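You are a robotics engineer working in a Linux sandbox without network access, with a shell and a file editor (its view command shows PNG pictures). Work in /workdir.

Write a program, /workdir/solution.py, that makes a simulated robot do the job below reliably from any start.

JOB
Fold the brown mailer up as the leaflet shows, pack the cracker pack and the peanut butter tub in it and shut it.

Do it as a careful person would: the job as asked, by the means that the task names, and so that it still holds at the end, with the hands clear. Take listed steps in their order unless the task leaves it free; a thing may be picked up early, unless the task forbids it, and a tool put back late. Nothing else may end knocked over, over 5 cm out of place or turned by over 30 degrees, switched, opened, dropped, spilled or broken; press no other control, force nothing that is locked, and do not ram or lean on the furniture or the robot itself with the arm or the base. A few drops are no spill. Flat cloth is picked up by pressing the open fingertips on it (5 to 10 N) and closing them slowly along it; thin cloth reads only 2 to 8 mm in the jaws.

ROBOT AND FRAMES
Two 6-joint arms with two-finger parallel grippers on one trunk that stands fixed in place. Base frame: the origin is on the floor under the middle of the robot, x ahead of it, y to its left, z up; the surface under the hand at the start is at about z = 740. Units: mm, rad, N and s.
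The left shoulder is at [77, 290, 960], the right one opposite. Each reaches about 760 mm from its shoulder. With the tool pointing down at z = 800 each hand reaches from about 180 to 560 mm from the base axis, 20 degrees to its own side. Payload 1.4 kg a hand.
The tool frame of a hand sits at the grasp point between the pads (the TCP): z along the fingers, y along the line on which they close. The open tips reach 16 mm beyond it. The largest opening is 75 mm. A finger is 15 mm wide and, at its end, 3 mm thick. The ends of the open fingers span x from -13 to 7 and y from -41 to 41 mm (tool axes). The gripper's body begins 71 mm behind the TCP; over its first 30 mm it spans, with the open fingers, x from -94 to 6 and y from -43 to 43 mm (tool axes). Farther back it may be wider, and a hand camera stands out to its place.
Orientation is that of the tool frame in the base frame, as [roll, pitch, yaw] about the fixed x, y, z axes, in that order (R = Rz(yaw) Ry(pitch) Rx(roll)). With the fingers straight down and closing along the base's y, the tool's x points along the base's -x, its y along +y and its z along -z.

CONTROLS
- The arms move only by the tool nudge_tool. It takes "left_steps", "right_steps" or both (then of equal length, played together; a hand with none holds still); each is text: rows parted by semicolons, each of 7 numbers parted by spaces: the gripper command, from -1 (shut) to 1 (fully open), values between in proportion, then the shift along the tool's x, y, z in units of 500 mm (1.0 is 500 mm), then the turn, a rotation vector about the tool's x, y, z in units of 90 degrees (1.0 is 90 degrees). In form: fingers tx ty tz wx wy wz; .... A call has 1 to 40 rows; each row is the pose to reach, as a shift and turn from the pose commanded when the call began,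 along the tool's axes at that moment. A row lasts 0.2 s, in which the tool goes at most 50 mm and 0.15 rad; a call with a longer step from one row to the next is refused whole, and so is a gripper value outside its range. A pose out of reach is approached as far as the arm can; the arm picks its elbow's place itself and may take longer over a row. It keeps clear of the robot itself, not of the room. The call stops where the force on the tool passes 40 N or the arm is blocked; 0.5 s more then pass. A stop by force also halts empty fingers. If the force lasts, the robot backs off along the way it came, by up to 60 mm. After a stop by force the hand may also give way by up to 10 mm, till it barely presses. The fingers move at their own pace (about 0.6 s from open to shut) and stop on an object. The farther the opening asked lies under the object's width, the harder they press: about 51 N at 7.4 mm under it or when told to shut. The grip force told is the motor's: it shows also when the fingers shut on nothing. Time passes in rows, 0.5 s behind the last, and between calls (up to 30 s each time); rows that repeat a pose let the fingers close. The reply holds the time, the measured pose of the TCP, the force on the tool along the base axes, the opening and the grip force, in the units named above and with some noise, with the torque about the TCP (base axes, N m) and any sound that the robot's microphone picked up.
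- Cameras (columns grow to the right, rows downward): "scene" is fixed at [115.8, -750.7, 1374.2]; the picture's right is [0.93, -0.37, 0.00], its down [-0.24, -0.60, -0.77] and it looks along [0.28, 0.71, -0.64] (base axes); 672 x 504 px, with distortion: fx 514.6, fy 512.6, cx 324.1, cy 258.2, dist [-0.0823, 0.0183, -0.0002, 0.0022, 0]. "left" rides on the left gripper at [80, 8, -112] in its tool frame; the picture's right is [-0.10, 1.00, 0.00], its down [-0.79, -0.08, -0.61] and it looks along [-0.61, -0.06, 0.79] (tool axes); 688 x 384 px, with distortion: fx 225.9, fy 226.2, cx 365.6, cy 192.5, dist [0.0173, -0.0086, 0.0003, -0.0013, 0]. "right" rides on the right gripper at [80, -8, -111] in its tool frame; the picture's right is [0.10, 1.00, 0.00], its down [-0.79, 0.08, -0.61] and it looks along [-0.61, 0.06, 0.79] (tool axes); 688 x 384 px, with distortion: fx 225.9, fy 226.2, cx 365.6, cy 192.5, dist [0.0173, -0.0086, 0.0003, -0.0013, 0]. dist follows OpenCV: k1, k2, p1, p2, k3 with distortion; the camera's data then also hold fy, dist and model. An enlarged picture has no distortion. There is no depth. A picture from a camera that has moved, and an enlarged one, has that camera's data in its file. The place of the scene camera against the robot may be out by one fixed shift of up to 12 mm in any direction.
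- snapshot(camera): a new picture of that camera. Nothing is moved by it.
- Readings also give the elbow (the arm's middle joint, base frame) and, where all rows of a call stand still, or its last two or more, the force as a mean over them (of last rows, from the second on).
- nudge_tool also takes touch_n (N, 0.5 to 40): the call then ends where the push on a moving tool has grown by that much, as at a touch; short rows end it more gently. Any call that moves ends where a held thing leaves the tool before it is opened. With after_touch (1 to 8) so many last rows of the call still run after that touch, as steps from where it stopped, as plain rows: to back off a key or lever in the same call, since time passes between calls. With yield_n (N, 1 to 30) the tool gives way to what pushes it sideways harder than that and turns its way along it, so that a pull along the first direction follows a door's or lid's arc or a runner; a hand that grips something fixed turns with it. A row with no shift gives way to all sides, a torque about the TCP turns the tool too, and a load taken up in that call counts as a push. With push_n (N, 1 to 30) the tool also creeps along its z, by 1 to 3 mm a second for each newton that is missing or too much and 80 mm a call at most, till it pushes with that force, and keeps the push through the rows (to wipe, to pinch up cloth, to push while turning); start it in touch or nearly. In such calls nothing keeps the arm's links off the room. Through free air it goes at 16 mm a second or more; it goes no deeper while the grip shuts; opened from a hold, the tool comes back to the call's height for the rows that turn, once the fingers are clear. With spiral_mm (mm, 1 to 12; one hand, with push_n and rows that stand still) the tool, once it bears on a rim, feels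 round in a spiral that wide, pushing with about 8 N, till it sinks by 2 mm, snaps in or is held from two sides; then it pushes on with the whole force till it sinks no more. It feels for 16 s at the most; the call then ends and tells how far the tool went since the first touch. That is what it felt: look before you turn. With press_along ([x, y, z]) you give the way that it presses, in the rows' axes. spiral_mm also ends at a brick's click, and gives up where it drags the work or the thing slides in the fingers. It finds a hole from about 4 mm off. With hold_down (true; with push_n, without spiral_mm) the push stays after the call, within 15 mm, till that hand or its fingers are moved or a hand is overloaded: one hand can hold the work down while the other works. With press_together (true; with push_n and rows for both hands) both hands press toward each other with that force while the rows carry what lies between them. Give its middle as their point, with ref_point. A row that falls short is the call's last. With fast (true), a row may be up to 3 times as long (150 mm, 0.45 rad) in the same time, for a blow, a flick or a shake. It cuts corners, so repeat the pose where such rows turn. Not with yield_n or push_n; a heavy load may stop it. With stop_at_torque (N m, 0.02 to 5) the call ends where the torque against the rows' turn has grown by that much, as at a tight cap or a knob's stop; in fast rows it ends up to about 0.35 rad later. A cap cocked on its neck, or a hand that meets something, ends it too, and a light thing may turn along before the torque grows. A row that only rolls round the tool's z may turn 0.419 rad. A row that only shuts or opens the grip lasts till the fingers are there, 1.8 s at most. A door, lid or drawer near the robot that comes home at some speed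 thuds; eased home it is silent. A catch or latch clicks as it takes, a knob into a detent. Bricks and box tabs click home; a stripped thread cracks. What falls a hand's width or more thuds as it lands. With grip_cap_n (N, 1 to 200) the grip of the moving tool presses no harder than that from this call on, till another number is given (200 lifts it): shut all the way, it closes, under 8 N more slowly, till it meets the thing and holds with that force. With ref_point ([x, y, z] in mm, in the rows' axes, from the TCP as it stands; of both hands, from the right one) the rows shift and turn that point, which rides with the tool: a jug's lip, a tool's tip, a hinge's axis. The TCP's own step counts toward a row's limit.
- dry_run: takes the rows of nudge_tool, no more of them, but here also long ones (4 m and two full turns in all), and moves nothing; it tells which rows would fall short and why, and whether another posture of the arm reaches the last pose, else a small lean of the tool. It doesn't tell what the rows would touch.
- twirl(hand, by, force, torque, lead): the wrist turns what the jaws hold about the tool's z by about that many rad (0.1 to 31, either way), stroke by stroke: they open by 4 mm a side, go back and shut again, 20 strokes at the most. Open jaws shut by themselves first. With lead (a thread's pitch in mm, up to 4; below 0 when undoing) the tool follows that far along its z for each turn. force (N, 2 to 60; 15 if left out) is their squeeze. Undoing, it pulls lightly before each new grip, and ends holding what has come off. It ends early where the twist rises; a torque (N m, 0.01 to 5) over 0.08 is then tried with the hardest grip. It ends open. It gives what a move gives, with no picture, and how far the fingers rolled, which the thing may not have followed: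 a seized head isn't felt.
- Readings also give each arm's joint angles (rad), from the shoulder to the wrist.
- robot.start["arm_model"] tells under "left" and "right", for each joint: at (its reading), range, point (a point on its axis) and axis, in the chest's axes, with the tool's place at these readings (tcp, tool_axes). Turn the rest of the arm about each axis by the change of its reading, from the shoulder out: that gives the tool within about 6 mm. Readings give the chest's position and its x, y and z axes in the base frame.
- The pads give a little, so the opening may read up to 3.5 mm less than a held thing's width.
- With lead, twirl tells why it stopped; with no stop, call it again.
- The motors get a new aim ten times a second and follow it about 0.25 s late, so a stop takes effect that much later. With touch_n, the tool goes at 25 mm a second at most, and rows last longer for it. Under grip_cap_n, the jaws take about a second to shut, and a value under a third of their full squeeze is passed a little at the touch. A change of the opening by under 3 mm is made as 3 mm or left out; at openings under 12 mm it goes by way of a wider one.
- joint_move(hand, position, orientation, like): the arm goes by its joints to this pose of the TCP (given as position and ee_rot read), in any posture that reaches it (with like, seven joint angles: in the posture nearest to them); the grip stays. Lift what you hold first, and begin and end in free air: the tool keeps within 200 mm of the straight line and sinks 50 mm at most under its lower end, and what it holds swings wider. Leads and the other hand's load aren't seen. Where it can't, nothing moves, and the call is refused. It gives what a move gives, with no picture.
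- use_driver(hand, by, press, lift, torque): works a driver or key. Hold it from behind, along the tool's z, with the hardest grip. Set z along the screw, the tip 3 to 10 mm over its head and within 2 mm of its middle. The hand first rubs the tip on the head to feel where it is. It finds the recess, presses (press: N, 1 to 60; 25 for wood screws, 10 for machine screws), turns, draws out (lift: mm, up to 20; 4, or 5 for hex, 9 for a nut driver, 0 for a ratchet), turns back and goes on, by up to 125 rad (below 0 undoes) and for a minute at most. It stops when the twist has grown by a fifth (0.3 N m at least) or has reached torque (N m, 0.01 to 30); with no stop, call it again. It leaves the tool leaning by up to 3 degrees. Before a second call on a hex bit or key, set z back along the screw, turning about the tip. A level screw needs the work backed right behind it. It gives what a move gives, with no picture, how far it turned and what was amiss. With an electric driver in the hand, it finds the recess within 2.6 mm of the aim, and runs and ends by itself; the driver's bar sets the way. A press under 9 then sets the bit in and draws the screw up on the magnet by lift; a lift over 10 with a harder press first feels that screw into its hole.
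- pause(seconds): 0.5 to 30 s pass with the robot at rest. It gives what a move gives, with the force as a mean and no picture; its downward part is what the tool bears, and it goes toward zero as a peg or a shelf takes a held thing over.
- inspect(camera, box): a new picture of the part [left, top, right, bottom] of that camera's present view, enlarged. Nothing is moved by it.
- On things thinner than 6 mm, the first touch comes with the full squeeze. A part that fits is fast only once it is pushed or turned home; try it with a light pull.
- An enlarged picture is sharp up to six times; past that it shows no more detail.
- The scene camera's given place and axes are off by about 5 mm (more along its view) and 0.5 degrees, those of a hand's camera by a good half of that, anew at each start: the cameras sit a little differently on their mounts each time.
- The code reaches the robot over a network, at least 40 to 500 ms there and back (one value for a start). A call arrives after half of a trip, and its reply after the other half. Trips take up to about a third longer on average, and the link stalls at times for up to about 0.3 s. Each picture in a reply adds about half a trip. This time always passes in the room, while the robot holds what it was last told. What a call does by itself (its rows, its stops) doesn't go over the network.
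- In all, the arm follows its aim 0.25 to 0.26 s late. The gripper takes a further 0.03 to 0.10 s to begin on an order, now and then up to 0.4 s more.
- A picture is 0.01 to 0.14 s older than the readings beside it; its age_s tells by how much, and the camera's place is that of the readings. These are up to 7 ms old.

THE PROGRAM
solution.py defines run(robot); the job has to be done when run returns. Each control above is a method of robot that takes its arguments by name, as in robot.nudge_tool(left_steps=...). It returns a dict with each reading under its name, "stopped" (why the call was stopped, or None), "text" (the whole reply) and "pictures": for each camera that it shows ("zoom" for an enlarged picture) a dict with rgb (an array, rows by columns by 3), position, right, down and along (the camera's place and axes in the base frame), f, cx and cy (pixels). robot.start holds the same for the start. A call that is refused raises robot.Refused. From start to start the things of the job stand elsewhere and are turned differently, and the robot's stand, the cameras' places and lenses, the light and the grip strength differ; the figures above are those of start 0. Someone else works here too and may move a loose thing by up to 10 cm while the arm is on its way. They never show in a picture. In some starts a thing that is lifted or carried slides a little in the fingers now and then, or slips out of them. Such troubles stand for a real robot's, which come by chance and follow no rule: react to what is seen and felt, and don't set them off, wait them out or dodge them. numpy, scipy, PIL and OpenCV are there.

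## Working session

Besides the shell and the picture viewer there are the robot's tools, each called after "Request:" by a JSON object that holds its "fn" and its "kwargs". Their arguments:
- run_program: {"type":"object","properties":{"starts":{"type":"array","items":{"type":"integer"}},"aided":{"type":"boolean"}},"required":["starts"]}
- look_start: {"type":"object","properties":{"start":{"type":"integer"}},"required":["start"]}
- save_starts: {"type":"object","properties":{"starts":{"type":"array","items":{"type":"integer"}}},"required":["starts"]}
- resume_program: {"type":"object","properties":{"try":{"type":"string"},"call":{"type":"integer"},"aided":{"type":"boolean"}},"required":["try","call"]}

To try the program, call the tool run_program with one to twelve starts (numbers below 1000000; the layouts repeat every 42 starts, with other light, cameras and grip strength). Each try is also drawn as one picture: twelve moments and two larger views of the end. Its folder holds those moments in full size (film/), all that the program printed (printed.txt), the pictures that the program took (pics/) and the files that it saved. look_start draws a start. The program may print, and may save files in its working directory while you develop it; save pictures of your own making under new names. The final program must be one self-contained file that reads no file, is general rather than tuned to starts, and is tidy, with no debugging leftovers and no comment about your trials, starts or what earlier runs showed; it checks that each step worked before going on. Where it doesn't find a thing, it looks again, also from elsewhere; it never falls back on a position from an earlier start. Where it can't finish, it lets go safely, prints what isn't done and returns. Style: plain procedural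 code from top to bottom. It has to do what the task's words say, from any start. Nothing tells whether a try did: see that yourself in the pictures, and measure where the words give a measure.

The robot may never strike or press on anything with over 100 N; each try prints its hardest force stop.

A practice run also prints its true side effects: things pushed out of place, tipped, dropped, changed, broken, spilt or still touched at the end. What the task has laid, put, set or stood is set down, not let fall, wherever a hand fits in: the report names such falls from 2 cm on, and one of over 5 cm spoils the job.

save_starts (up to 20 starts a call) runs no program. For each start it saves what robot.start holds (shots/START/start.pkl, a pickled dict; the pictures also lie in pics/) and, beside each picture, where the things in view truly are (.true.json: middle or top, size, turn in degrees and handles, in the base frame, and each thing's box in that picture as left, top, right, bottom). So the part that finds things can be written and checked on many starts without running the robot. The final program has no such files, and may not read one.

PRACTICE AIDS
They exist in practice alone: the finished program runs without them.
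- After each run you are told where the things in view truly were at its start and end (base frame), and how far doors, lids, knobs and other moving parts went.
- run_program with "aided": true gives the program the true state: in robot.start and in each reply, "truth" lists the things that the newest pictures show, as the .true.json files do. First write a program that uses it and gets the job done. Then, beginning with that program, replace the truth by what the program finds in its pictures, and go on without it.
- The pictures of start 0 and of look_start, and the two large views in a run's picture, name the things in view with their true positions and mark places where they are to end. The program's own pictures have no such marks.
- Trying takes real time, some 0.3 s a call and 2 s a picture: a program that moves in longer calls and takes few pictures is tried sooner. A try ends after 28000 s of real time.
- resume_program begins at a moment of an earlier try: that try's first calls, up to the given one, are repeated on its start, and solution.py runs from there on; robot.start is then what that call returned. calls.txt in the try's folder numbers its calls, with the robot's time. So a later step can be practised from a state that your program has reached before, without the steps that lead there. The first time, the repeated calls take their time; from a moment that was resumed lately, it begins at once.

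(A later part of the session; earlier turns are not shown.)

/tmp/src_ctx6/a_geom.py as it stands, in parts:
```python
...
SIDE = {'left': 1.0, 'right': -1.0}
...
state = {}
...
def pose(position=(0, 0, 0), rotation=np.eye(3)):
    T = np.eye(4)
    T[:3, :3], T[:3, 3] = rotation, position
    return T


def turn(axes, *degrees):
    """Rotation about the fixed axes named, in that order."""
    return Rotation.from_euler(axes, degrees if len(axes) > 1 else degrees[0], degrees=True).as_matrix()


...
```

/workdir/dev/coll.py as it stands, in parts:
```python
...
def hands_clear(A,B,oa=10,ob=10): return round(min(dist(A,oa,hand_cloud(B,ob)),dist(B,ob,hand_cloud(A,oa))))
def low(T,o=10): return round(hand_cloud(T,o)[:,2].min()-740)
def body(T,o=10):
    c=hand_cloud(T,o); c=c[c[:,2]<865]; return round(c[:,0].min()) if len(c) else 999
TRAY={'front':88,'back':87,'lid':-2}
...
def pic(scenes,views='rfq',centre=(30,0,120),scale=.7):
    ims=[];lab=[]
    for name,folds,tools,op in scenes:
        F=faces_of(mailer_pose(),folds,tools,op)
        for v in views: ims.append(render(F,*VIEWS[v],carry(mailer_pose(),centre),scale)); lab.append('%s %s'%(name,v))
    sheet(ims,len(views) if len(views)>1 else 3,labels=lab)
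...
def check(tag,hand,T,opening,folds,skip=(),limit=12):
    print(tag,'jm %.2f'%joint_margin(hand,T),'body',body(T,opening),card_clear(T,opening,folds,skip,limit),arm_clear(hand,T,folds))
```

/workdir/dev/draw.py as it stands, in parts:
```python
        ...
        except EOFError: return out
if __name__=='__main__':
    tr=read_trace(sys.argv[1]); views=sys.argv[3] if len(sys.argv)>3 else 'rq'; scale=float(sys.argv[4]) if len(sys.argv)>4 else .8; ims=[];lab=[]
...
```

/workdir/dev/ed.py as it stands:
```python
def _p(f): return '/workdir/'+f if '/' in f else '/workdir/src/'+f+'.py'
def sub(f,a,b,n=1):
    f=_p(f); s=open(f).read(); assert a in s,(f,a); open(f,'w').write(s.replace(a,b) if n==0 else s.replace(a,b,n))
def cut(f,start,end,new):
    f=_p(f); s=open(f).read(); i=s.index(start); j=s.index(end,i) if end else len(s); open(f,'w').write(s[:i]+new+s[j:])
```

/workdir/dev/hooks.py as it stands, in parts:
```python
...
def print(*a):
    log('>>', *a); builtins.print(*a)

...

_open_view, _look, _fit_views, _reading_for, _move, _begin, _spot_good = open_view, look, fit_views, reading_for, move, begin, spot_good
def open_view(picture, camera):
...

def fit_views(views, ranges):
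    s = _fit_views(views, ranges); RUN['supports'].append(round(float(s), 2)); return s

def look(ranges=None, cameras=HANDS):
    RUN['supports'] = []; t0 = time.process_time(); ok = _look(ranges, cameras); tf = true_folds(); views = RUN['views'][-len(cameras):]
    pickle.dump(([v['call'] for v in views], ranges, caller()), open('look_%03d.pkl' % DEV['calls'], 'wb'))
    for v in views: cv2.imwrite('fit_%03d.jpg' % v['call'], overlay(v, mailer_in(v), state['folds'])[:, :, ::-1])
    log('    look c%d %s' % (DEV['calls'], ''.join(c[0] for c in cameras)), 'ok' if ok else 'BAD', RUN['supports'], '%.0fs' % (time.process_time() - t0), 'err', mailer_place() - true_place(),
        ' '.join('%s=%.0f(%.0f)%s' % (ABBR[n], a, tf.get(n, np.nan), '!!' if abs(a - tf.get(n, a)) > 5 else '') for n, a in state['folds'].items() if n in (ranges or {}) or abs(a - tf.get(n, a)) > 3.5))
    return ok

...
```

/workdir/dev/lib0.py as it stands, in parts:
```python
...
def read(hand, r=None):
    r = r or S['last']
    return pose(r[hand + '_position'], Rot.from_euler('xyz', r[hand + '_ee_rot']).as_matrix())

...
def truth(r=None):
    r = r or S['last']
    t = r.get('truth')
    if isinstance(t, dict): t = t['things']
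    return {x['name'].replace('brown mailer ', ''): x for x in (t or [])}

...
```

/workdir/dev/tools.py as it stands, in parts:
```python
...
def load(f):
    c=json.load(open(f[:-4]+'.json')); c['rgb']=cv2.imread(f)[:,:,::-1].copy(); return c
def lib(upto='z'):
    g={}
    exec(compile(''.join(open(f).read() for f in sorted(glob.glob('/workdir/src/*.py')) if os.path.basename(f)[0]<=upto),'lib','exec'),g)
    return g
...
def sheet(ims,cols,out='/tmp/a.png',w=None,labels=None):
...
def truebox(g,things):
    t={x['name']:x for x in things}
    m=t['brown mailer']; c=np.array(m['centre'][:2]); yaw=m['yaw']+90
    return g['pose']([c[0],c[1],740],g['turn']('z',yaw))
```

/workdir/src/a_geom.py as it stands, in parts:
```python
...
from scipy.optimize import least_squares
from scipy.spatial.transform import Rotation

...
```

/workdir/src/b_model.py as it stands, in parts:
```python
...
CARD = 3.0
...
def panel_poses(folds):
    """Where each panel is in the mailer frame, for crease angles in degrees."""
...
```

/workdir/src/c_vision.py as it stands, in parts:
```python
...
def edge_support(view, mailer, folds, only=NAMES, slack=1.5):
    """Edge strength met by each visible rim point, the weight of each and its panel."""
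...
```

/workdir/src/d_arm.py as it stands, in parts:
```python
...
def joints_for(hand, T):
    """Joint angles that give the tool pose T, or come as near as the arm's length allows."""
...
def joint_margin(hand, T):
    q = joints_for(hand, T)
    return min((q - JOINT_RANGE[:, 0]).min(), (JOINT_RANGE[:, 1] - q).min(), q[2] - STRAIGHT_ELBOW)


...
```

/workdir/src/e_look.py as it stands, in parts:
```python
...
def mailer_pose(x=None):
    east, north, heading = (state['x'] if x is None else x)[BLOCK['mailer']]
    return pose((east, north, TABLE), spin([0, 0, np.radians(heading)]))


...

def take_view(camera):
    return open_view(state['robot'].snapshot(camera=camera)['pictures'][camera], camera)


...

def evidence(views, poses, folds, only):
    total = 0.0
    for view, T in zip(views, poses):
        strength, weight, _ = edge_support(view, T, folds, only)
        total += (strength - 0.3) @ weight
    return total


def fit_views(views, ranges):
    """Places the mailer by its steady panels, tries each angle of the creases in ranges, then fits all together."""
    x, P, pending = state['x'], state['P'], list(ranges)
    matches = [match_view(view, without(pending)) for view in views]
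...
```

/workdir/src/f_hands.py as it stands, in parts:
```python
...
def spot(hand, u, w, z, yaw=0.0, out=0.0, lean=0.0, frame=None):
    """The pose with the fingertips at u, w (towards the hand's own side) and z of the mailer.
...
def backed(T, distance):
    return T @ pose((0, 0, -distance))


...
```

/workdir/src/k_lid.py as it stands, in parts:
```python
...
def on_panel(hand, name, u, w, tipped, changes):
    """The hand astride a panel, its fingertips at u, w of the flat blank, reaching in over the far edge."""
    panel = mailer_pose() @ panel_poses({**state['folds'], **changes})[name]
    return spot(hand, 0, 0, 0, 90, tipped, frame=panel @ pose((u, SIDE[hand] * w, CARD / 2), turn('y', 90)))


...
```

```bash
cd /workdir; tail -12 runs/076_start18/log.txt | cut -c1-220; ls runs/076_start18/ | grep -E "fit|view|look"; python3 - <<'E'
import sys; sys.path.insert(0,'/workdir/dev')
from tools import *
sheet([cv2.imread(f)[:,:,::-1] for f in sorted(glob.glob('runs/076_start18/fit_*.jpg'))[-2:]],1)
E
cat src/c_vision.py
```

```text
      mv lift_off:837 c367 box [393   7   0]  lw=108 l[-15.3  60.8 166.5] 0.0/46N
  press_lid_home  c367 box [393   7   0]  
      mv stand_back:852 c368 box [393   7   0]   l[-99.5 165.6 198.6] 0.0/46N r[-99.6 165.5 197.6] 0.0/41N
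    look c372 lr ok [0.67] 2s err [-5.4 -1.4 -0.2] L=96(77)!! T=91(100)!! rt=80(86)!! ri=100(93)!! lt=80(86)!! li=100(93)!! lw=77(108)!! rw=77(89)!!
== shut_lid  t=798 c372 box [393   7   0]  F=89 B=91 L=77 T=100 lfe=90 lbe=90 lo=90 lt=86 li=93 lw=108 rfe=90 rbe=90 ro=90 rt=86 ri=93 rw=89
>> The mailer is folded, packed and shut.
      mv let_go:847 c373 box [393   7   0]   l[-107.1  172.4  198.7] 0.0/46N r[-123.2  157.   198.8] 0.0/41N
      mv let_go:848 c374 box [393   7   0]   l[-107.2  172.2  198.7] 36.0/0N r[-122.9  157.5  198.8] 36.0/0N
      mv withdraw:1630 c375 box [393   7   0]   l[-106.2  207.   246.2] 36.0/0N
      mv withdraw:1630 c376 box [393   7   0]   r[-125.   192.8  244.9] 36.0/0N
      mv withdraw:1632 c377 box [393   7   0]   l[-88.8 323.  190.9] 36.0/0N
      mv withdraw:1632 c378 box [393   7   0]   r[-87.3 334.4 189.5] 36.0/0N
fit_344.jpg
fit_371.jpg
fit_372.jpg
look_344.pkl
look_372.pkl
view_344.pkl
view_371.pkl
view_372.pkl

# ---------------------------------------------------------------- pictures

def given_pose(picture):
    axes = np.array([picture['right'], picture['down'], picture['along']]).T
    return pose(picture['position'], Rotation.from_matrix(axes).as_matrix())


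def prepare(picture):
    """A picture without distortion, with its camera pose, log colours and the slopes of brightness and hue."""
    K = np.array([[picture['f'], 0, picture['cx']], [0, picture.get('fy', picture['f']), picture['cy']], [0, 0, 1.0]])
    rgb = np.ascontiguousarray(picture['rgb'])
    if picture.get('dist') is not None:
        rgb = cv2.undistort(rgb, K, np.array(picture['dist'], float))
    log = np.log(cv2.GaussianBlur(rgb.astype(np.float32), (0, 0), 0.8) + 6)
    hue = log[..., 0] - log[..., 2]
    hidden = cv2.dilate(np.uint8(rgb.max(2) == 0), np.ones((5, 5)))
    layers = [log.mean(2), cv2.GaussianBlur(hue, (0, 0), 0.8)]
    slopes = [cv2.Sobel(a, cv2.CV_32F, dx, 1 - dx, scale=1 / 8) for a in layers for dx in (1, 0)]
    return {'rgb': rgb, 'K': K, 'pose': given_pose(picture), 'log': log, 'hue': hue,
            'hidden': hidden.astype(np.float32), 'slopes': np.dstack(slopes)}


def hide(view, parts, margin):
    """Marks the pixels covered by convex pieces, given in the camera's frame, as hidden."""
    mask = np.zeros(view['hidden'].shape, np.uint8)
    for corners in parts:
        if corners[:, 2].min() > 8:
            cv2.fillConvexPoly(mask, cv2.convexHull(np.int32(np.clip(pixels(view, corners), -9000, 9000))), 1)
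    view['hidden'] = np.maximum(view['hidden'], cv2.dilate(mask, np.ones((2 * margin + 1,) * 2)))


def pixels(view, points):
    """Pixels of points given in the camera's frame."""
    p = points @ view['K'].T
    return p[..., :2] / np.maximum(p[..., 2:], 1.0)


def sample(image, where, outside=0.0):
    where = np.asarray(where, np.float32)
    grid = where if where.ndim == 3 else where[:, None]
    values = cv2.remap(image, grid, None, cv2.INTER_LINEAR, borderValue=(outside,) * 4)
    return values if where.ndim == 3 else values[:, 0]


def edge_strength(view, where, normal):
    """From 0 to 1: how clearly the picture has an edge across normal at these pixels."""
    g = sample(view['slopes'], where)
    nx, ny = normal[:, :1], normal[:, 1:]
    across = np.hypot((g[..., 0] * nx + g[..., 1] * ny) / 0.05, (g[..., 2] * nx + g[..., 3] * ny) / 0.025)
    along = np.hypot((g[..., 0] * ny - g[..., 1] * nx) / 0.05, (g[..., 2] * ny - g[..., 3] * nx) / 0.025)
    clear = np.maximum(across - 1.5 * along, 0) ** 2
    return clear / (1 + clear) * (1 - sample(view['hidden'], where, 1.0))


def place_edges(view, edges, mailer, folds):
    """Edge points in the mailer's and the camera's frame, their pixels, and their normals in the picture."""
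    panel, points, tangents = edges
    poses = panel_poses(folds)
    stack = np.array([poses[n] for n in NAMES])[panel]
    inside = np.einsum('nij,nj->ni', stack[:, :3, :3], points) + stack[:, :3, 3]
    seen = carry(mailer, inside)
    where = pixels(view, seen)
    along = pixels(view, seen + np.einsum('nij,nj->ni', stack[:, :3, :3], tangents) @ mailer[:3, :3].T) - where
    scale = np.maximum(np.linalg.norm(along, axis=1), 1e-9)
    return inside, seen, where, along[:, ::-1] * (1, -1) / scale[:, None], np.minimum(scale, 1.5), poses


def edges_in_view(view, mailer, folds, only=NAMES):
    edges = visible_edges(inverse(mailer)[:3, 3], folds, only)
    seen, where = place_edges(view, edges, mailer, folds)[1:3]
    keep = (seen[:, 2] > 20) & (sample(view['hidden'], where, 1.0) < 0.5)
    return [a[keep] for a in edges]


def edge_support(view, mailer, folds, only=NAMES, slack=1.5):
    """Edge strength met by each visible rim point, the weight of each and its panel."""
    edges = edges_in_view(view, mailer, folds, only)
    if not len(edges[0]):
        return np.zeros(0), np.zeros(0), edges[0]
    where, normal, scale = place_edges(view, edges, mailer, folds)[2:5]
    offsets = np.linspace(-slack, slack, 5)[None, :, None]
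    return edge_strength(view, where[:, None] + offsets * normal[:, None], normal).max(1), scale, edges[0]


def fit_mailer(view, mailer, folds, free, prior, start, only=NAMES):
    """Draws the mailer's rims onto the picture's edges.

    mailer is its expected pose in the camera's frame, free the creases that may change, prior the information
    matrix of the shift, turn and crease angles (degrees). Gives the pose, the folds and the picture's information.
    """
    x = np.array(start, float)
    moved = np.array([[hangs_on(n, crease) for crease in free] for n in NAMES], float).reshape(len(NAMES), -1)
    information = np.zeros_like(prior)

    def current():
        return mailer @ untwist(x), {**folds, **{n: folds.get(n, 0.0) + d for n, d in zip(free, x[6:])}}

    for width in (5, 3, 2, 1.3, 1):
        edges = edges_in_view(view, *current(), only)
        if len(edges[0]) < 20:
            break
        offsets = np.arange(-3 * width - 1, 3 * width + 1.01, max(0.5, width / 6))
        for _ in range(3):
            T, now = current()
            inside, seen, where, normal, scale, poses = place_edges(view, edges, T, now)
            strength = edge_strength(view, where[:, None] + offsets[None, :, None] * normal[:, None], normal)
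            bell = np.exp(-0.5 * (offsets / width) ** 2)
            belief = strength ** 2 * bell
            total = belief.sum(1) + 1e-9
            shift = belief @ offsets / total
            weight = scale * total / (total + 0.03 * bell.sum()) / (4 * (1 + 0.25 * width ** 2))
            slope = normal * np.diag(view['K'])[:2] / seen[:, 2:]
            slope = np.c_[slope, -(slope * seen[:, :2]).sum(1) / seen[:, 2]] @ T[:3, :3]
            columns = [slope, np.cross(inside, slope)]
            for j, name in enumerate(free):
                axis = poses[name][:3, :3] @ np.r_[PANELS[name][2], 0.0]
                arm = inside - carry(poses[name], np.r_[PANELS[name][1], CARD / 2])
                columns.append((np.radians(np.cross(axis, arm) * slope).sum(1) * moved[edges[0], j])[:, None])
            J = np.hstack(columns)
            information = J.T @ (J * weight[:, None])
            x += 1.3 * np.linalg.solve(information + prior, J.T @ (weight * shift) - prior @ x)
    return *current(), information


def edge_maps(view, blur):
    """Blurred edge strength for eight directions, stacked one under the other."""
    if ('maps', blur) not in view:
        g, maps = view['slopes'], []
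        for a in np.arange(8) * np.pi / 8:
            nx, ny = np.float32([np.cos(a), np.sin(a)])
            across = np.hypot((g[..., 0] * nx + g[..., 1] * ny) / 0.05, (g[..., 2] * nx + g[..., 3] * ny) / 0.025)
            along = np.hypot((g[..., 0] * ny - g[..., 1] * nx) / 0.05, (g[..., 2] * ny - g[..., 3] * nx) / 0.025)
            clear = np.maximum(across - 1.5 * along, 0) ** 2
            strength = (clear / (1 + clear)) ** 2 * (1 - view['hidden'])
            near = cv2.GaussianBlur(cv2.dilate(strength, np.ones((3, 3))), (0, 0), blur)
            maps.append(near - cv2.GaussianBlur(near, (0, 0), 4 * blur))
        view['maps', blur] = maps
    return view['maps', blur]


def rate_poses(view, mailer, folds, changes, blur, only=NAMES):
    """How well the rims meet edges for each change of the mailer's pose (in the mailer's frame)."""
    edges = [a[::2] for a in visible_edges(inverse(mailer)[:3, 3], folds, only)]
    inside, _, _, normal, scale, _ = place_edges(view, edges, mailer, folds)
    direction = np.int32(np.round(np.arctan2(normal[:, 1], normal[:, 0]) * 8 / np.pi)) % 8
    poses, score = mailer @ np.asarray(changes), np.zeros(len(changes))
    for k, image in enumerate(edge_maps(view, blur)):
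        points = inside[direction == k]
        if len(points):
            seen = points @ poses[:, :3, :3].transpose(0, 2, 1) + poses[:, None, :3, 3]
            score += sample(image, pixels(view, seen)) @ scale[direction == k]
    return score


def best_few(scores, places, count, distance):
    chosen = []
    for k in np.argsort(-scores):
        if all(np.linalg.norm(places[k] - places[j]) > distance for j in chosen):
            chosen.append(k)
            if len(chosen) == count:
                break
    return chosen
```

View /tmp/a.png

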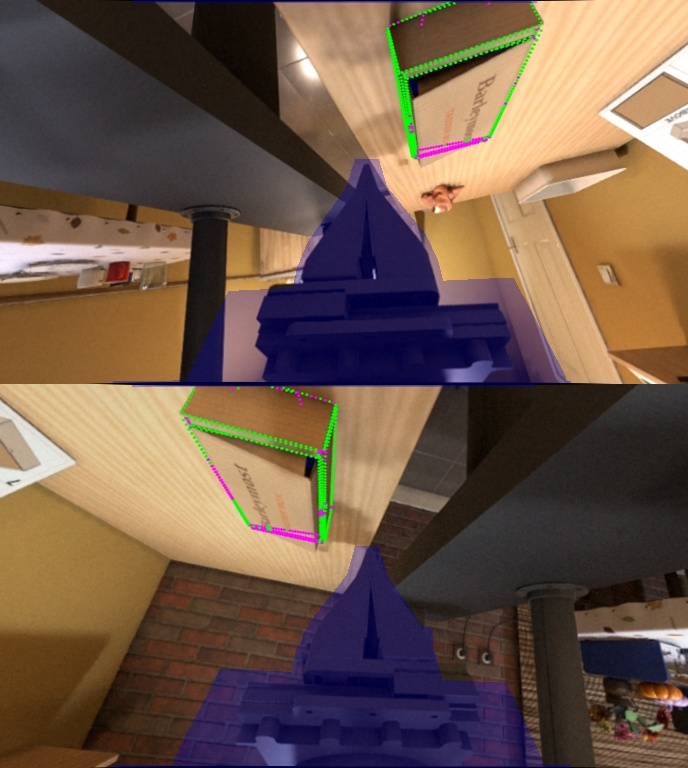

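```bash
cd /workdir
cat > /tmp/q.py <<'E'
import sys; sys.path.insert(0,'/workdir/dev')
from coll import *
state['x'][66]=float(sys.argv[1])
F={**TRAY,'back':89,'lid':0,'left wing':88,'right wing':88}
state['folds']=F
def grip(hand,L,phi,r,w,tipped,flip):
    panel=mailer_pose()@panel_poses({**F,'lid':L,'flap':phi-L})['flap']
    return spot(hand,0,0,0,90 if not flip else -90,tipped,frame=panel@pose((264+r,SIDE[hand]*w,CARD/2),turn('y',90)))
for flip in (0,1):
  for tipped in (40,55,70,85,100,115,130,145):
    print('flip',flip,'tipped',tipped,' '.join('%d:%5.2f'%(phi,joint_margin('right',grip('right',L,phi,28,72,tipped,flip))) for L,phi in ((0,0),(0,45),(30,75),(50,96),(52,115),(55,135),(58,155),(62,170),(70,175))),
      'body',[body(grip('right',L,phi,28,72,tipped,flip)) for L,phi in ((50,96),(55,135),(70,175))],'low',low(grip('right',70,175,28,72,tipped,flip)))
E
python3 /tmp/q.py 380;python3 /tmp/q.py 430
```

```text
flip 0 tipped 40 0: 0.42 45: 0.75 75: 0.10 96:-1.05 115:-1.36 135:-1.43 155:-1.43 170:-1.42 175:-1.41 body [64, 112, 263] low -174
flip 0 tipped 55 0: 0.62 45: 0.69 75: 0.08 96:-1.12 115:-1.35 135:-1.41 155:-1.42 170:-1.43 175:-1.44 body [104, 140, 264] low -135
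flip 0 tipped 70 0: 0.35 45: 0.50 75: 0.09 96:-0.96 115:-1.21 135:-1.31 155:-1.35 170:-1.38 175:-1.40 body [158, 179, 266] low -81
flip 0 tipped 85 0: 0.12 45: 0.18 75:-0.01 96:-0.67 115:-0.87 135:-0.97 155:-1.01 170:-1.02 175:-1.04 body [224, 219, 269] low -16
flip 0 tipped 100 0:-0.75 45:-1.37 75:-1.99 96:-0.30 115:-0.69 135:-0.59 155:-0.44 170:-0.32 175:-0.29 body [249, 238, 271] low 10
flip 0 tipped 115 0:-1.10 45:-1.65 75:-2.35 96:-0.27 115: 0.18 135: 0.16 155: 0.11 170: 0.10 175: 0.10 body [277, 269, 274] low 37
flip 0 tipped 130 0:-1.21 45:-1.58 75:-2.23 96:-0.46 115:-0.08 135: 0.25 155: 0.18 170: 0.15 175: 0.14 body [307, 303, 278] low 68
flip 0 tipped 145 0:-1.25 45:-1.32 75:-2.04 96:-0.65 115:-0.28 135: 0.15 155: 0.17 170: 0.12 175: 0.11 body [347, 325, 281] low 85
flip 1 tipped 40 0: 0.23 45: 0.27 75: 0.12 96:-1.06 115:-1.37 135:-1.50 155:-1.57 170:-1.62 175:-1.65 body [117, 150, 268] low -122
flip 1 tipped 55 0: 0.25 45: 0.31 75: 0.18 96:-0.81 115:-1.16 135:-1.37 155:-1.51 170:-1.60 175:-1.65 body [150, 180, 271] low -88
flip 1 tipped 70 0: 0.18 45: 0.28 75: 0.19 96:-0.54 115:-0.87 135:-1.14 155:-1.34 170:-1.48 175:-1.56 body [172, 196, 274] low -66
flip 1 tipped 85 0:-0.42 45: 0.04 75: 0.14 96:-0.28 115:-0.46 135:-0.63 155:-0.79 170:-0.90 175:-0.98 body [205, 219, 277] low -34
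flip 1 tipped 100 0:-0.80 45:-1.15 75:-1.65 96:-0.02 115: 0.04 135: 0.10 155: 0.15 170: 0.20 175: 0.22 body [239, 244, 280] low 0
flip 1 tipped 115 0:-1.06 45:-1.32 75:-2.00 96:-0.54 115: 0.02 135: 0.28 155: 0.36 170: 0.43 175: 0.45 body [276, 271, 282] low 37
flip 1 tipped 130 0:-1.11 45:-1.18 75:-1.73 96:-0.76 115:-0.27 135: 0.25 155: 0.58 170: 0.67 175: 0.71 body [376, 318, 299] low 78
flip 1 tipped 145 0:-1.10 45:-1.24 75:-1.73 96:-1.09 115:-0.52 135: 0.02 155: 0.50 170: 0.86 175: 0.94 body [393, 325, 303] low 84
flip 0 tipped 40 0: 0.23 45: 0.82 75: 0.25 96:-0.81 115:-1.16 135:-1.28 155:-1.29 170:-1.27 175:-1.25 body [114, 162, 313] low -174
flip 0 tipped 55 0: 0.47 45: 0.78 75: 0.25 96:-0.80 115:-1.12 135:-1.24 155:-1.28 170:-1.29 175:-1.30 body [154, 190, 314] low -135
flip 0 tipped 70 0: 0.34 45: 0.47 75: 0.22 96:-0.65 115:-0.96 135:-1.11 155:-1.19 170:-1.24 175:-1.27 body [208, 229, 316] low -81
flip 0 tipped 85 0: 0.11 45: 0.17 75: 0.14 96:-0.42 115:-0.63 135:-0.77 155:-0.83 170:-0.86 175:-0.89 body [274, 269, 319] low -16
flip 0 tipped 100 0:-0.64 45:-1.27 75:-2.02 96:-0.05 115:-0.33 135:-0.39 155:-0.30 170:-0.22 175:-0.20 body [299, 288, 321] low 10
flip 0 tipped 115 0:-0.94 45:-1.44 75:-2.18 96:-0.45 115:-0.01 135: 0.22 155: 0.17 170: 0.16 175: 0.15 body [327, 319, 324] low 37
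flip 0 tipped 130 0:-1.02 45:-1.22 75:-1.99 96:-0.66 115:-0.27 135: 0.19 155: 0.23 170: 0.20 175: 0.19 body [357, 353, 328] low 68
flip 0 tipped 145 0:-1.04 45:-1.28 75:-1.76 96:-0.94 115:-0.51 135:-0.03 155: 0.21 170: 0.17 175: 0.16 body [397, 375, 331] low 85
flip 1 tipped 40 0: 0.26 45: 0.30 75: 0.31 96:-0.73 115:-1.11 135:-1.30 155:-1.40 170:-1.46 175:-1.48 body [167, 200, 318] low -122
flip 1 tipped 55 0: 0.27 45: 0.33 75: 0.31 96:-0.54 115:-0.92 135:-1.17 155:-1.33 170:-1.44 175:-1.49 body [200, 230, 321] low -88
flip 1 tipped 70 0: 0.21 45: 0.31 75: 0.33 96:-0.33 115:-0.66 135:-0.94 155:-1.17 170:-1.32 175:-1.40 body [222, 246, 324] low -66
flip 1 tipped 85 0:-0.36 45: 0.06 75: 0.16 96:-0.10 115:-0.29 135:-0.47 155:-0.64 170:-0.76 175:-0.84 body [255, 269, 327] low -34
flip 1 tipped 100 0:-0.67 45:-1.00 75:-1.64 96:-0.26 115: 0.04 135: 0.09 155: 0.14 170: 0.18 175: 0.20 body [289, 294, 330] low 0
flip 1 tipped 115 0:-0.89 45:-1.08 75:-1.65 96:-0.79 115:-0.23 135: 0.29 155: 0.35 170: 0.41 175: 0.44 body [326, 321, 332] low 37
flip 1 tipped 130 0:-0.92 45:-1.18 75:-1.70 96:-1.08 115:-0.58 135: 0.03 155: 0.56 170: 0.66 175: 0.69 body [426, 368, 349] low 78
flip 1 tipped 145 0:-0.87 45:-1.24 75:-1.73 96:-1.10 115:-0.79 135:-0.23 155: 0.34 170: 0.74 175: 0.93 body [443, 375, 353] low 84
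```

```bash
cd /workdir; cat > /tmp/q.py <<'E'
import sys; sys.path.insert(0,'/workdir/dev')
from coll import *
F={**TRAY,'back':89,'lid':0,'left wing':62,'right wing':62}
state['folds']=F
for x0 in (360,380,400):
  state['x'][66]=x0
  for tipped in (50,57,65):
    def grip(L,T): return on_panel('right','flap',292,68,tipped,{'flap':T,'lid':L})
    print(x0,tipped,' '.join('%d/%d:%5.2f'%(L,T,joint_margin('right',grip(L,T))) for L,T in ((0,0),(-5,30),(-15,70),(-25,105),(-30,115),(-30,120),(-35,120),(-35,125),(-40,125),(0,68),(5,68),(8,60))))
state['x'][66]=375
hold=spot('left',-20,102,72,90,-5,20)
check('hold','left',hold,0,F,limit=30)
for L,T in ((0,0),(-15,70),(-35,122),(0,68)):
    G=on_panel('right','flap',292,68,57,{'flap':T,'lid':L})
    check('%d %d'%(L,T),'right',G,3,{**F,'lid':L,'flap':T},skip=('flap',),limit=25); print(hands_clear(G,hold), np.round(joints_for('right',G),2))
E
python3 /tmp/q.py
```

```text
360 50 0/0: 0.62 -5/30: 0.87 -15/70: 0.58 -25/105: 0.22 -30/115: 0.04 -30/120:-0.12 -35/120: 0.03 -35/125:-0.12 -40/125: 0.03 0/68: 0.31 5/68: 0.22 8/60: 0.25
360 57 0/0: 0.59 -5/30: 0.72 -15/70: 0.58 -25/105: 0.21 -30/115: 0.05 -30/120:-0.10 -35/120: 0.04 -35/125:-0.10 -40/125: 0.04 0/68: 0.32 5/68: 0.23 8/60: 0.25
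360 65 0/0: 0.45 -5/30: 0.55 -15/70: 0.59 -25/105: 0.21 -30/115: 0.07 -30/120:-0.06 -35/120: 0.07 -35/125:-0.06 -40/125: 0.07 0/68: 0.34 5/68: 0.26 8/60: 0.27
380 50 0/0: 0.57 -5/30: 0.85 -15/70: 0.66 -25/105: 0.26 -30/115: 0.09 -30/120:-0.06 -35/120: 0.09 -35/125:-0.06 -40/125: 0.08 0/68: 0.38 5/68: 0.29 8/60: 0.32
380 57 0/0: 0.58 -5/30: 0.70 -15/70: 0.65 -25/105: 0.25 -30/115: 0.10 -30/120:-0.04 -35/120: 0.10 -35/125:-0.04 -40/125: 0.10 0/68: 0.39 5/68: 0.30 8/60: 0.32
380 65 0/0: 0.44 -5/30: 0.54 -15/70: 0.63 -25/105: 0.26 -30/115: 0.13 -30/120:-0.00 -35/120: 0.13 -35/125: 0.00 -40/125: 0.13 0/68: 0.42 5/68: 0.34 8/60: 0.35
400 50 0/0: 0.51 -5/30: 0.84 -15/70: 0.73 -25/105: 0.30 -30/115: 0.14 -30/120:-0.01 -35/120: 0.14 -35/125:-0.00 -40/125: 0.14 0/68: 0.45 5/68: 0.36 8/60: 0.38
400 57 0/0: 0.58 -5/30: 0.69 -15/70: 0.73 -25/105: 0.30 -30/115: 0.15 -30/120: 0.02 -35/120: 0.16 -35/125: 0.02 -40/125: 0.15 0/68: 0.46 5/68: 0.38 8/60: 0.39
400 65 0/0: 0.44 -5/30: 0.53 -15/70: 0.62 -25/105: 0.31 -30/115: 0.18 -30/120: 0.06 -35/120: 0.18 -35/125: 0.06 -40/125: 0.18 0/68: 0.50 5/68: 0.42 8/60: 0.42
hold jm 1.02 body 312 {'left front ear': 5, 'left back ear': 25, 'left outer': 0, 'left top': -1, 'left inner': -2, 'left wing': 19} {}
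0 0 jm 0.59 body 999 {'lid': 17} {}
75 [ 0.3  0.4  1.5  0.8  0.6 -1.1]
-15 70 jm 0.64 body 999 {'lid': 16, 'right wing': 19} {}
59 [ 0.3  0.1  2.4 -0.5  0.9 -1.3]
-35 122 jm 0.03 body 999 {'lid': 10, 'right wing': -8} {}
46 [ 0.3  0.6  2.5 -1.5  0.9 -1.5]
0 68 jm 0.37 body 999 {'lid': 16, 'right wing': 20} {}
52 [ 0.4  0.1  2.7 -0.9  1.  -1.4]
```

```bash
cd /workdir; cat > /tmp/q.py <<'E'
import sys; sys.path.insert(0,'/workdir/dev')
from coll import *
F={**TRAY,'back':89,'lid':0,'left wing':62,'right wing':62}
state['folds']=F
state['x'][66]=375
for tipped in (57,65,72):
  for u,w in ((292,68),(286,68),(286,62),(298,68)):
    for L,T in ((-32,115),(-37,120)):
      G=on_panel('right','flap',u,w,tipped,{'flap':T,'lid':L})
      check('%d %d %d  %d %d'%(tipped,u,w,L,T),'right',G,3,{**F,'lid':L,'flap':T},skip=('flap',),limit=25)
  print('start jm',joint_margin('right',on_panel('right','flap',292,68,tipped,{'flap':0,'lid':0})), joint_margin('right',backed(on_panel('right','flap',292,68,tipped,{'flap':0,'lid':0}),70)))
G=on_panel('right','flap',292,68,65,{'flap':120,'lid':-37})
pic([('a',{**F,'lid':-37,'flap':120},{'right':G},{'right':3})],'tfb',(80,-60,130),1.0)
E
python3 /tmp/q.py
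```

```text
57 292 68  -32 115 jm 0.15 body 999 {'lid': 11, 'right wing': -7} {}
57 292 68  -37 120 jm 0.14 body 999 {'lid': 10, 'right wing': -8} {}
57 286 68  -32 115 jm 0.16 body 999 {'lid': 7, 'right wing': -8} {}
57 286 68  -37 120 jm 0.16 body 999 {'lid': 7, 'right wing': -9} {}
57 286 62  -32 115 jm 0.16 body 999 {'lid': 7, 'right wing': -9} {}
57 286 62  -37 120 jm 0.16 body 999 {'lid': 7, 'right wing': -11} {}
57 298 68  -32 115 jm 0.14 body 999 {'lid': 15, 'right wing': -5} {}
57 298 68  -37 120 jm 0.13 body 999 {'lid': 14, 'right wing': -6} {}
start jm 0.5851820848279898 0.3111500394780937
65 292 68  -32 115 jm 0.16 body 999 {'lid': 11, 'right wing': -9} {}
65 292 68  -37 120 jm 0.16 body 999 {'lid': 10, 'right wing': -9} {}
65 286 68  -32 115 jm 0.18 body 999 {'lid': 8, 'right wing': -10} {}
65 286 68  -37 120 jm 0.18 body 999 {'lid': 7, 'right wing': -9} {}
65 286 62  -32 115 jm 0.18 body 999 {'lid': 8, 'right wing': -9} {}
65 286 62  -37 120 jm 0.18 body 999 {'lid': 7, 'right wing': -10} {}
65 298 68  -32 115 jm 0.15 body 999 {'lid': 15, 'right wing': -10} {}
65 298 68  -37 120 jm 0.15 body 999 {'lid': 14, 'right wing': -9} {}
start jm 0.44446381360780063 0.36332238504650527
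72 292 68  -32 115 jm 0.19 body 999 {'lid': 12, 'right wing': -9} {}
72 292 68  -37 120 jm 0.19 body 999 {'lid': 11, 'right wing': -9} {}
72 286 68  -32 115 jm 0.20 body 999 {'lid': 8, 'right wing': -10} {}
72 286 68  -37 120 jm 0.20 body 999 {'lid': 7, 'right wing': -10} {}
72 286 62  -32 115 jm 0.20 body 999 {'lid': 8, 'right wing': -9} {}
72 286 62  -37 120 jm 0.20 body 999 {'lid': 7, 'right wing': -9} {}
72 298 68  -32 115 jm 0.17 body 999 {'lid': 15, 'right wing': -10} {}
72 298 68  -37 120 jm 0.17 body 999 {'lid': 14, 'right wing': -9} {}
start jm 0.3238448757116309 0.27917490724232963
```

View /tmp/a.png

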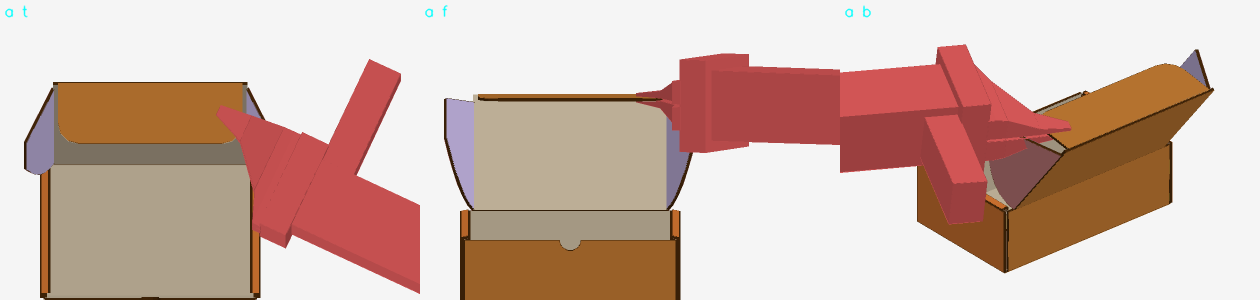

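```bash
cd /workdir; cat > /tmp/q.py <<'E'
import sys; sys.path.insert(0,'/workdir/dev')
from coll import *
F={**TRAY,'back':89,'lid':0,'left wing':62,'right wing':62}
state['folds']=F
state['x'][66]=375
for tipped in (15,25,35,45):
  for u,w in ((300,60),(302,45),(304,68)):
    for L,T in ((-42,118),):
      G=on_panel('right','flap',u,w,tipped,{'flap':T,'lid':L})
      check('%d %d %d  %d %d'%(tipped,u,w,L,T),'right',G,3,{**F,'lid':L,'flap':T},skip=('flap',),limit=25)
  print('   start jm %.2f %.2f'%(joint_margin('right',on_panel('right','flap',300,60,tipped,{'flap':0,'lid':0})), joint_margin('right',backed(on_panel('right','flap',300,60,tipped,{'flap':0,'lid':0}),45))), 'end', ['%.2f'%joint_margin('right',on_panel('right','flap',300,60,tipped,{'flap':T,'lid':L})) for L,T in((-35,118),(-48,118),(0,66),(6,66))])
F={**TRAY,'back':89,'lid':0,'flap':68}
state['folds']=F
for tipped in (48,60,70,80):
  for u in (195,):
    for d in (0,90,110,124):
      G=on_panel('right','right wing',u,128,tipped,{'right wing':d})
      check('wing %d %d %d'%(tipped,u,d),'right',G,3,{**F,'right wing':d},skip=('right wing',),limit=15)
E
python3 /tmp/q.py
```

```text
15 300 60  -42 118 jm 0.57 body 999 {'lid': 18} {}
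15 302 45  -42 118 jm 0.60 body 999 {'lid': 19} {}
15 304 68  -42 118 jm 0.56 body 999 {'lid': 21} {}
   start jm -0.04 -0.26 end ['0.30', '0.74', '0.63', '0.51']
25 300 60  -42 118 jm 0.48 body 999 {'lid': 17, 'right wing': 23} {}
25 302 45  -42 118 jm 0.50 body 999 {'lid': 18} {}
25 304 68  -42 118 jm 0.46 body 999 {'lid': 19, 'right wing': 22} {}
   start jm 0.17 -0.06 end ['0.22', '0.68', '0.52', '0.40']
35 300 60  -42 118 jm 0.41 body 999 {'lid': 15, 'right wing': 15} {}
35 302 45  -42 118 jm 0.42 body 999 {'lid': 17, 'right wing': 24} {}
35 304 68  -42 118 jm 0.40 body 999 {'lid': 18, 'right wing': 14} {}
   start jm 0.33 0.14 end ['0.17', '0.60', '0.44', '0.32']
45 300 60  -42 118 jm 0.36 body 999 {'lid': 15, 'right wing': 6} {}
45 302 45  -42 118 jm 0.37 body 999 {'lid': 17, 'right wing': 12} {}
45 304 68  -42 118 jm 0.35 body 999 {'lid': 17, 'right wing': 5} {}
   start jm 0.49 0.29 end ['0.14', '0.54', '0.39', '0.28']
wing 48 195 0 jm 0.71 body 999 {} {}
wing 48 195 90 jm 0.82 body 999 {'flap': -9} {}
wing 48 195 110 jm 0.81 body 999 {'flap': -12} {}
wing 48 195 124 jm 0.73 body 999 {'lid': 13, 'flap': -16} {}
wing 60 195 0 jm 0.49 body 418 {} {}
wing 60 195 90 jm 0.62 body 228 {'flap': 2} {}
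wing 60 195 110 jm 0.61 body 232 {'flap': -8} {}
wing 60 195 124 jm 0.51 body 251 {'lid': 13, 'flap': -11} {'motor:flap': 22}
wing 70 195 0 jm 0.32 body 418 {} {}
wing 70 195 90 jm 0.49 body 233 {} {}
wing 70 195 110 jm 0.44 body 237 {'flap': 4} {}
wing 70 195 124 jm 0.33 body 255 {'front': 0, 'lid': 14, 'flap': -6} {'motor:flap': 17}
wing 80 195 0 jm 0.14 body 417 {} {}
wing 80 195 90 jm 0.34 body 244 {} {}
wing 80 195 110 jm 0.29 body 247 {'front': 3} {}
wing 80 195 124 jm 0.15 body 264 {'front': -14, 'lid': 15, 'flap': 2} {}
```

```bash
cd /workdir; cat > dev/relook.py <<'E'
"""python3 dev/relook.py 'glob of look_*.pkl' [ranges] : redoes saved looks with the present src"""
import sys; sys.path.insert(0,'/workdir/dev')
from tools import *
import time
g=lib('z'); state=g['state']
ABBR={n:(n[0].upper() if n!='flap' else 'T') if ' ' not in n else ''.join(w[0] for w in n.split()) for n in g['NAMES'][1:]}
def relook(f,ranges0=None,edit=None):
    calls,ranges,who=pickle.load(open(f,'rb')); d=os.path.dirname(f)
    V=[pickle.load(open('%s/view_%03d.pkl'%(d,c),'rb')) for c in calls]
    state.clear(); state.update(V[0][0]); state.setdefault('latched',set())
    if edit: edit(state)
    pics=iter(V); views=[]
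    def take(camera):
        views.append(g['open_view'](next(pics)[4],camera)); return views[-1]
    g['take_view']=take; ranges=ranges0 or ranges
    t0=time.process_time(); ok=g['look'](ranges,[v[1] for v in V]); truth=V[-1][2]
    tf={n:truth[n]['now'] for n in g['NAMES'][1:] if n in truth}; m=truth.get('brown mailer')
    tp=np.array([m['centre'][0],m['centre'][1],(m['yaw']+270)%360-180]) if m else np.zeros(3)
    bad=any(abs(state['folds'].get(n,0)-tf.get(n,0))>5 for n in ranges or {})
    return bad,'%s %s %s %.0fs err %s %s'%(f[5:],who[:30],ok,time.process_time()-t0,g['mailer_place']()-tp,' '.join('%s=%.0f(%.0f)%s'%(ABBR[n],state['folds'].get(n,0),tf.get(n,np.nan),'!!' if abs(state['folds'].get(n,0)-tf.get(n,0))>5 else '') for n in ranges or {})),views
if __name__=='__main__':
    n=0
    for f in sorted(sum((glob.glob(p) for p in sys.argv[1].split()),[])):
        if not pickle.load(open(f,'rb'))[1]: continue
        bad,line,_=relook(f,eval(sys.argv[2]) if len(sys.argv)>2 and sys.argv[2] else None); n+=1
        if bad or len(sys.argv)>3: print(line,flush=True)
    print(n,'looks')
E
python3 - <<'E'
exec(open('/workdir/dev/ed.py').read())
sub('c_vision','''"""Edge strength met by each visible rim point, the weight of each and its panel."""''','''"""Edge strength met by each visible rim point, the weight of each and its pixel."""''')
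sub('c_vision',"return np.zeros(0), np.zeros(0), edges[0]","return np.zeros(0), np.zeros(0), np.zeros((0, 2))")
sub('c_vision',"normal).max(1), scale, edges[0]","normal).max(1), scale, where")
cut('e_look','def evidence(','def fit_views(','''def evidence(views, poses, folds, only):
    """How much of the pictures' edges these folds explain; rims that fall on one another count once."""
    total = 0.0
    for view, T in zip(views, poses):
        strength, weight, where = edge_support(view, T, folds, only)
        crowd = np.exp(-cdist(where, where, 'sqeuclidean') / 12.5) @ weight
        total += (strength - 0.3) @ (weight / np.maximum(crowd, 1.25))
    return total


''')
sub('a_geom',"from scipy.spatial.transform","from scipy.spatial.distance import cdist\nfrom scipy.spatial.transform")
E
R="{'lid': (-9, 96), 'flap': (45, 111), 'left wing': (0, 105), 'right wing': (0, 105)}"
python3 dev/relook.py 'runs/076_start18/look_372.pkl runs/075_start18/look_357.pkl runs/073_start18/look_344.pkl' "$R" v
(python3 dev/relook.py 'runs/069*/look_*.pkl runs/070*/look_*.pkl' > /tmp/r1 &  python3 dev/relook.py 'runs/07[1-6]*/look_*.pkl' > /tmp/r2; wait); cat /tmp/r1 /tmp/r2 | cut -c1-200
```

```text
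073_start18/look_344.pkl measure<measure_lid True 14s err [-2.3 -0.  -0.7] L=14(11) T=59(61) lw=42(47) rw=37(37)
075_start18/look_357.pkl measure<measure_lid True 6s err [-3.8 -1.  -0.4] L=59(56) T=36(36) lw=105(89)!! rw=97(88)!!
076_start18/look_372.pkl measure<measure_lid True 2s err [-6.3 -1.1 -0.3] L=79(77) T=91(100)!! lw=96(108)!! rw=90(89)
3 looks
069_start0/look_097.pkl measure<make_room_in_front True 3s err [-2.1  5.1 -0.3] B=-3(8)!!
069_start0/look_108.pkl measure<make_room_in_front False 4s err [63.   6.1 -1.3] B=63(9)!!
069_start0/look_111.pkl measure<make_room_in_front False 5s err [63.   6.1 -1.3] B=63(9)!!
069_start0/look_114.pkl measure<make_room_in_front False 4s err [63.   6.1 -1.3] B=63(9)!!
36 looks
071_start0/look_125.pkl measure<make_room_in_front False 4s err [-4.6  5.1 -1. ] B=85(37)!!
071_start0/look_128.pkl measure<make_room_in_front True 4s err [37.3  1.1 -0.9] B=49(37)!!
071_start18/look_335.pkl measure<bend_flap True 1s err [-7.  -1.2 -0. ] T=0(43)!!
071_start18/look_347.pkl measure<bend_flap True 1s err [-6.  -0.3 -0.3] T=0(43)!!
071_start18/look_358.pkl measure<bend_flap True 1s err [-6.6 -1.7 -0. ] T=0(43)!!
073_start18/look_326.pkl measure<measure_lid True 1s err [-3.5  0.4 -0.5] L=40(16)!!
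073_start18/look_344.pkl measure<measure_lid True 9s err [-3.2  0.8 -0.5] L=14(11) T=61(61) lw=45(47) rw=49(37)!!
075_start18/look_357.pkl measure<measure_lid True 5s err [-3.8 -1.  -0.4] L=59(56) T=36(36) lw=105(89)!! rw=97(88)!!
076_start18/look_372.pkl measure<measure_lid True 2s err [-6.3 -1.1 -0.3] L=79(77) T=91(100)!! lw=96(108)!! rw=90(89)
54 looks
```

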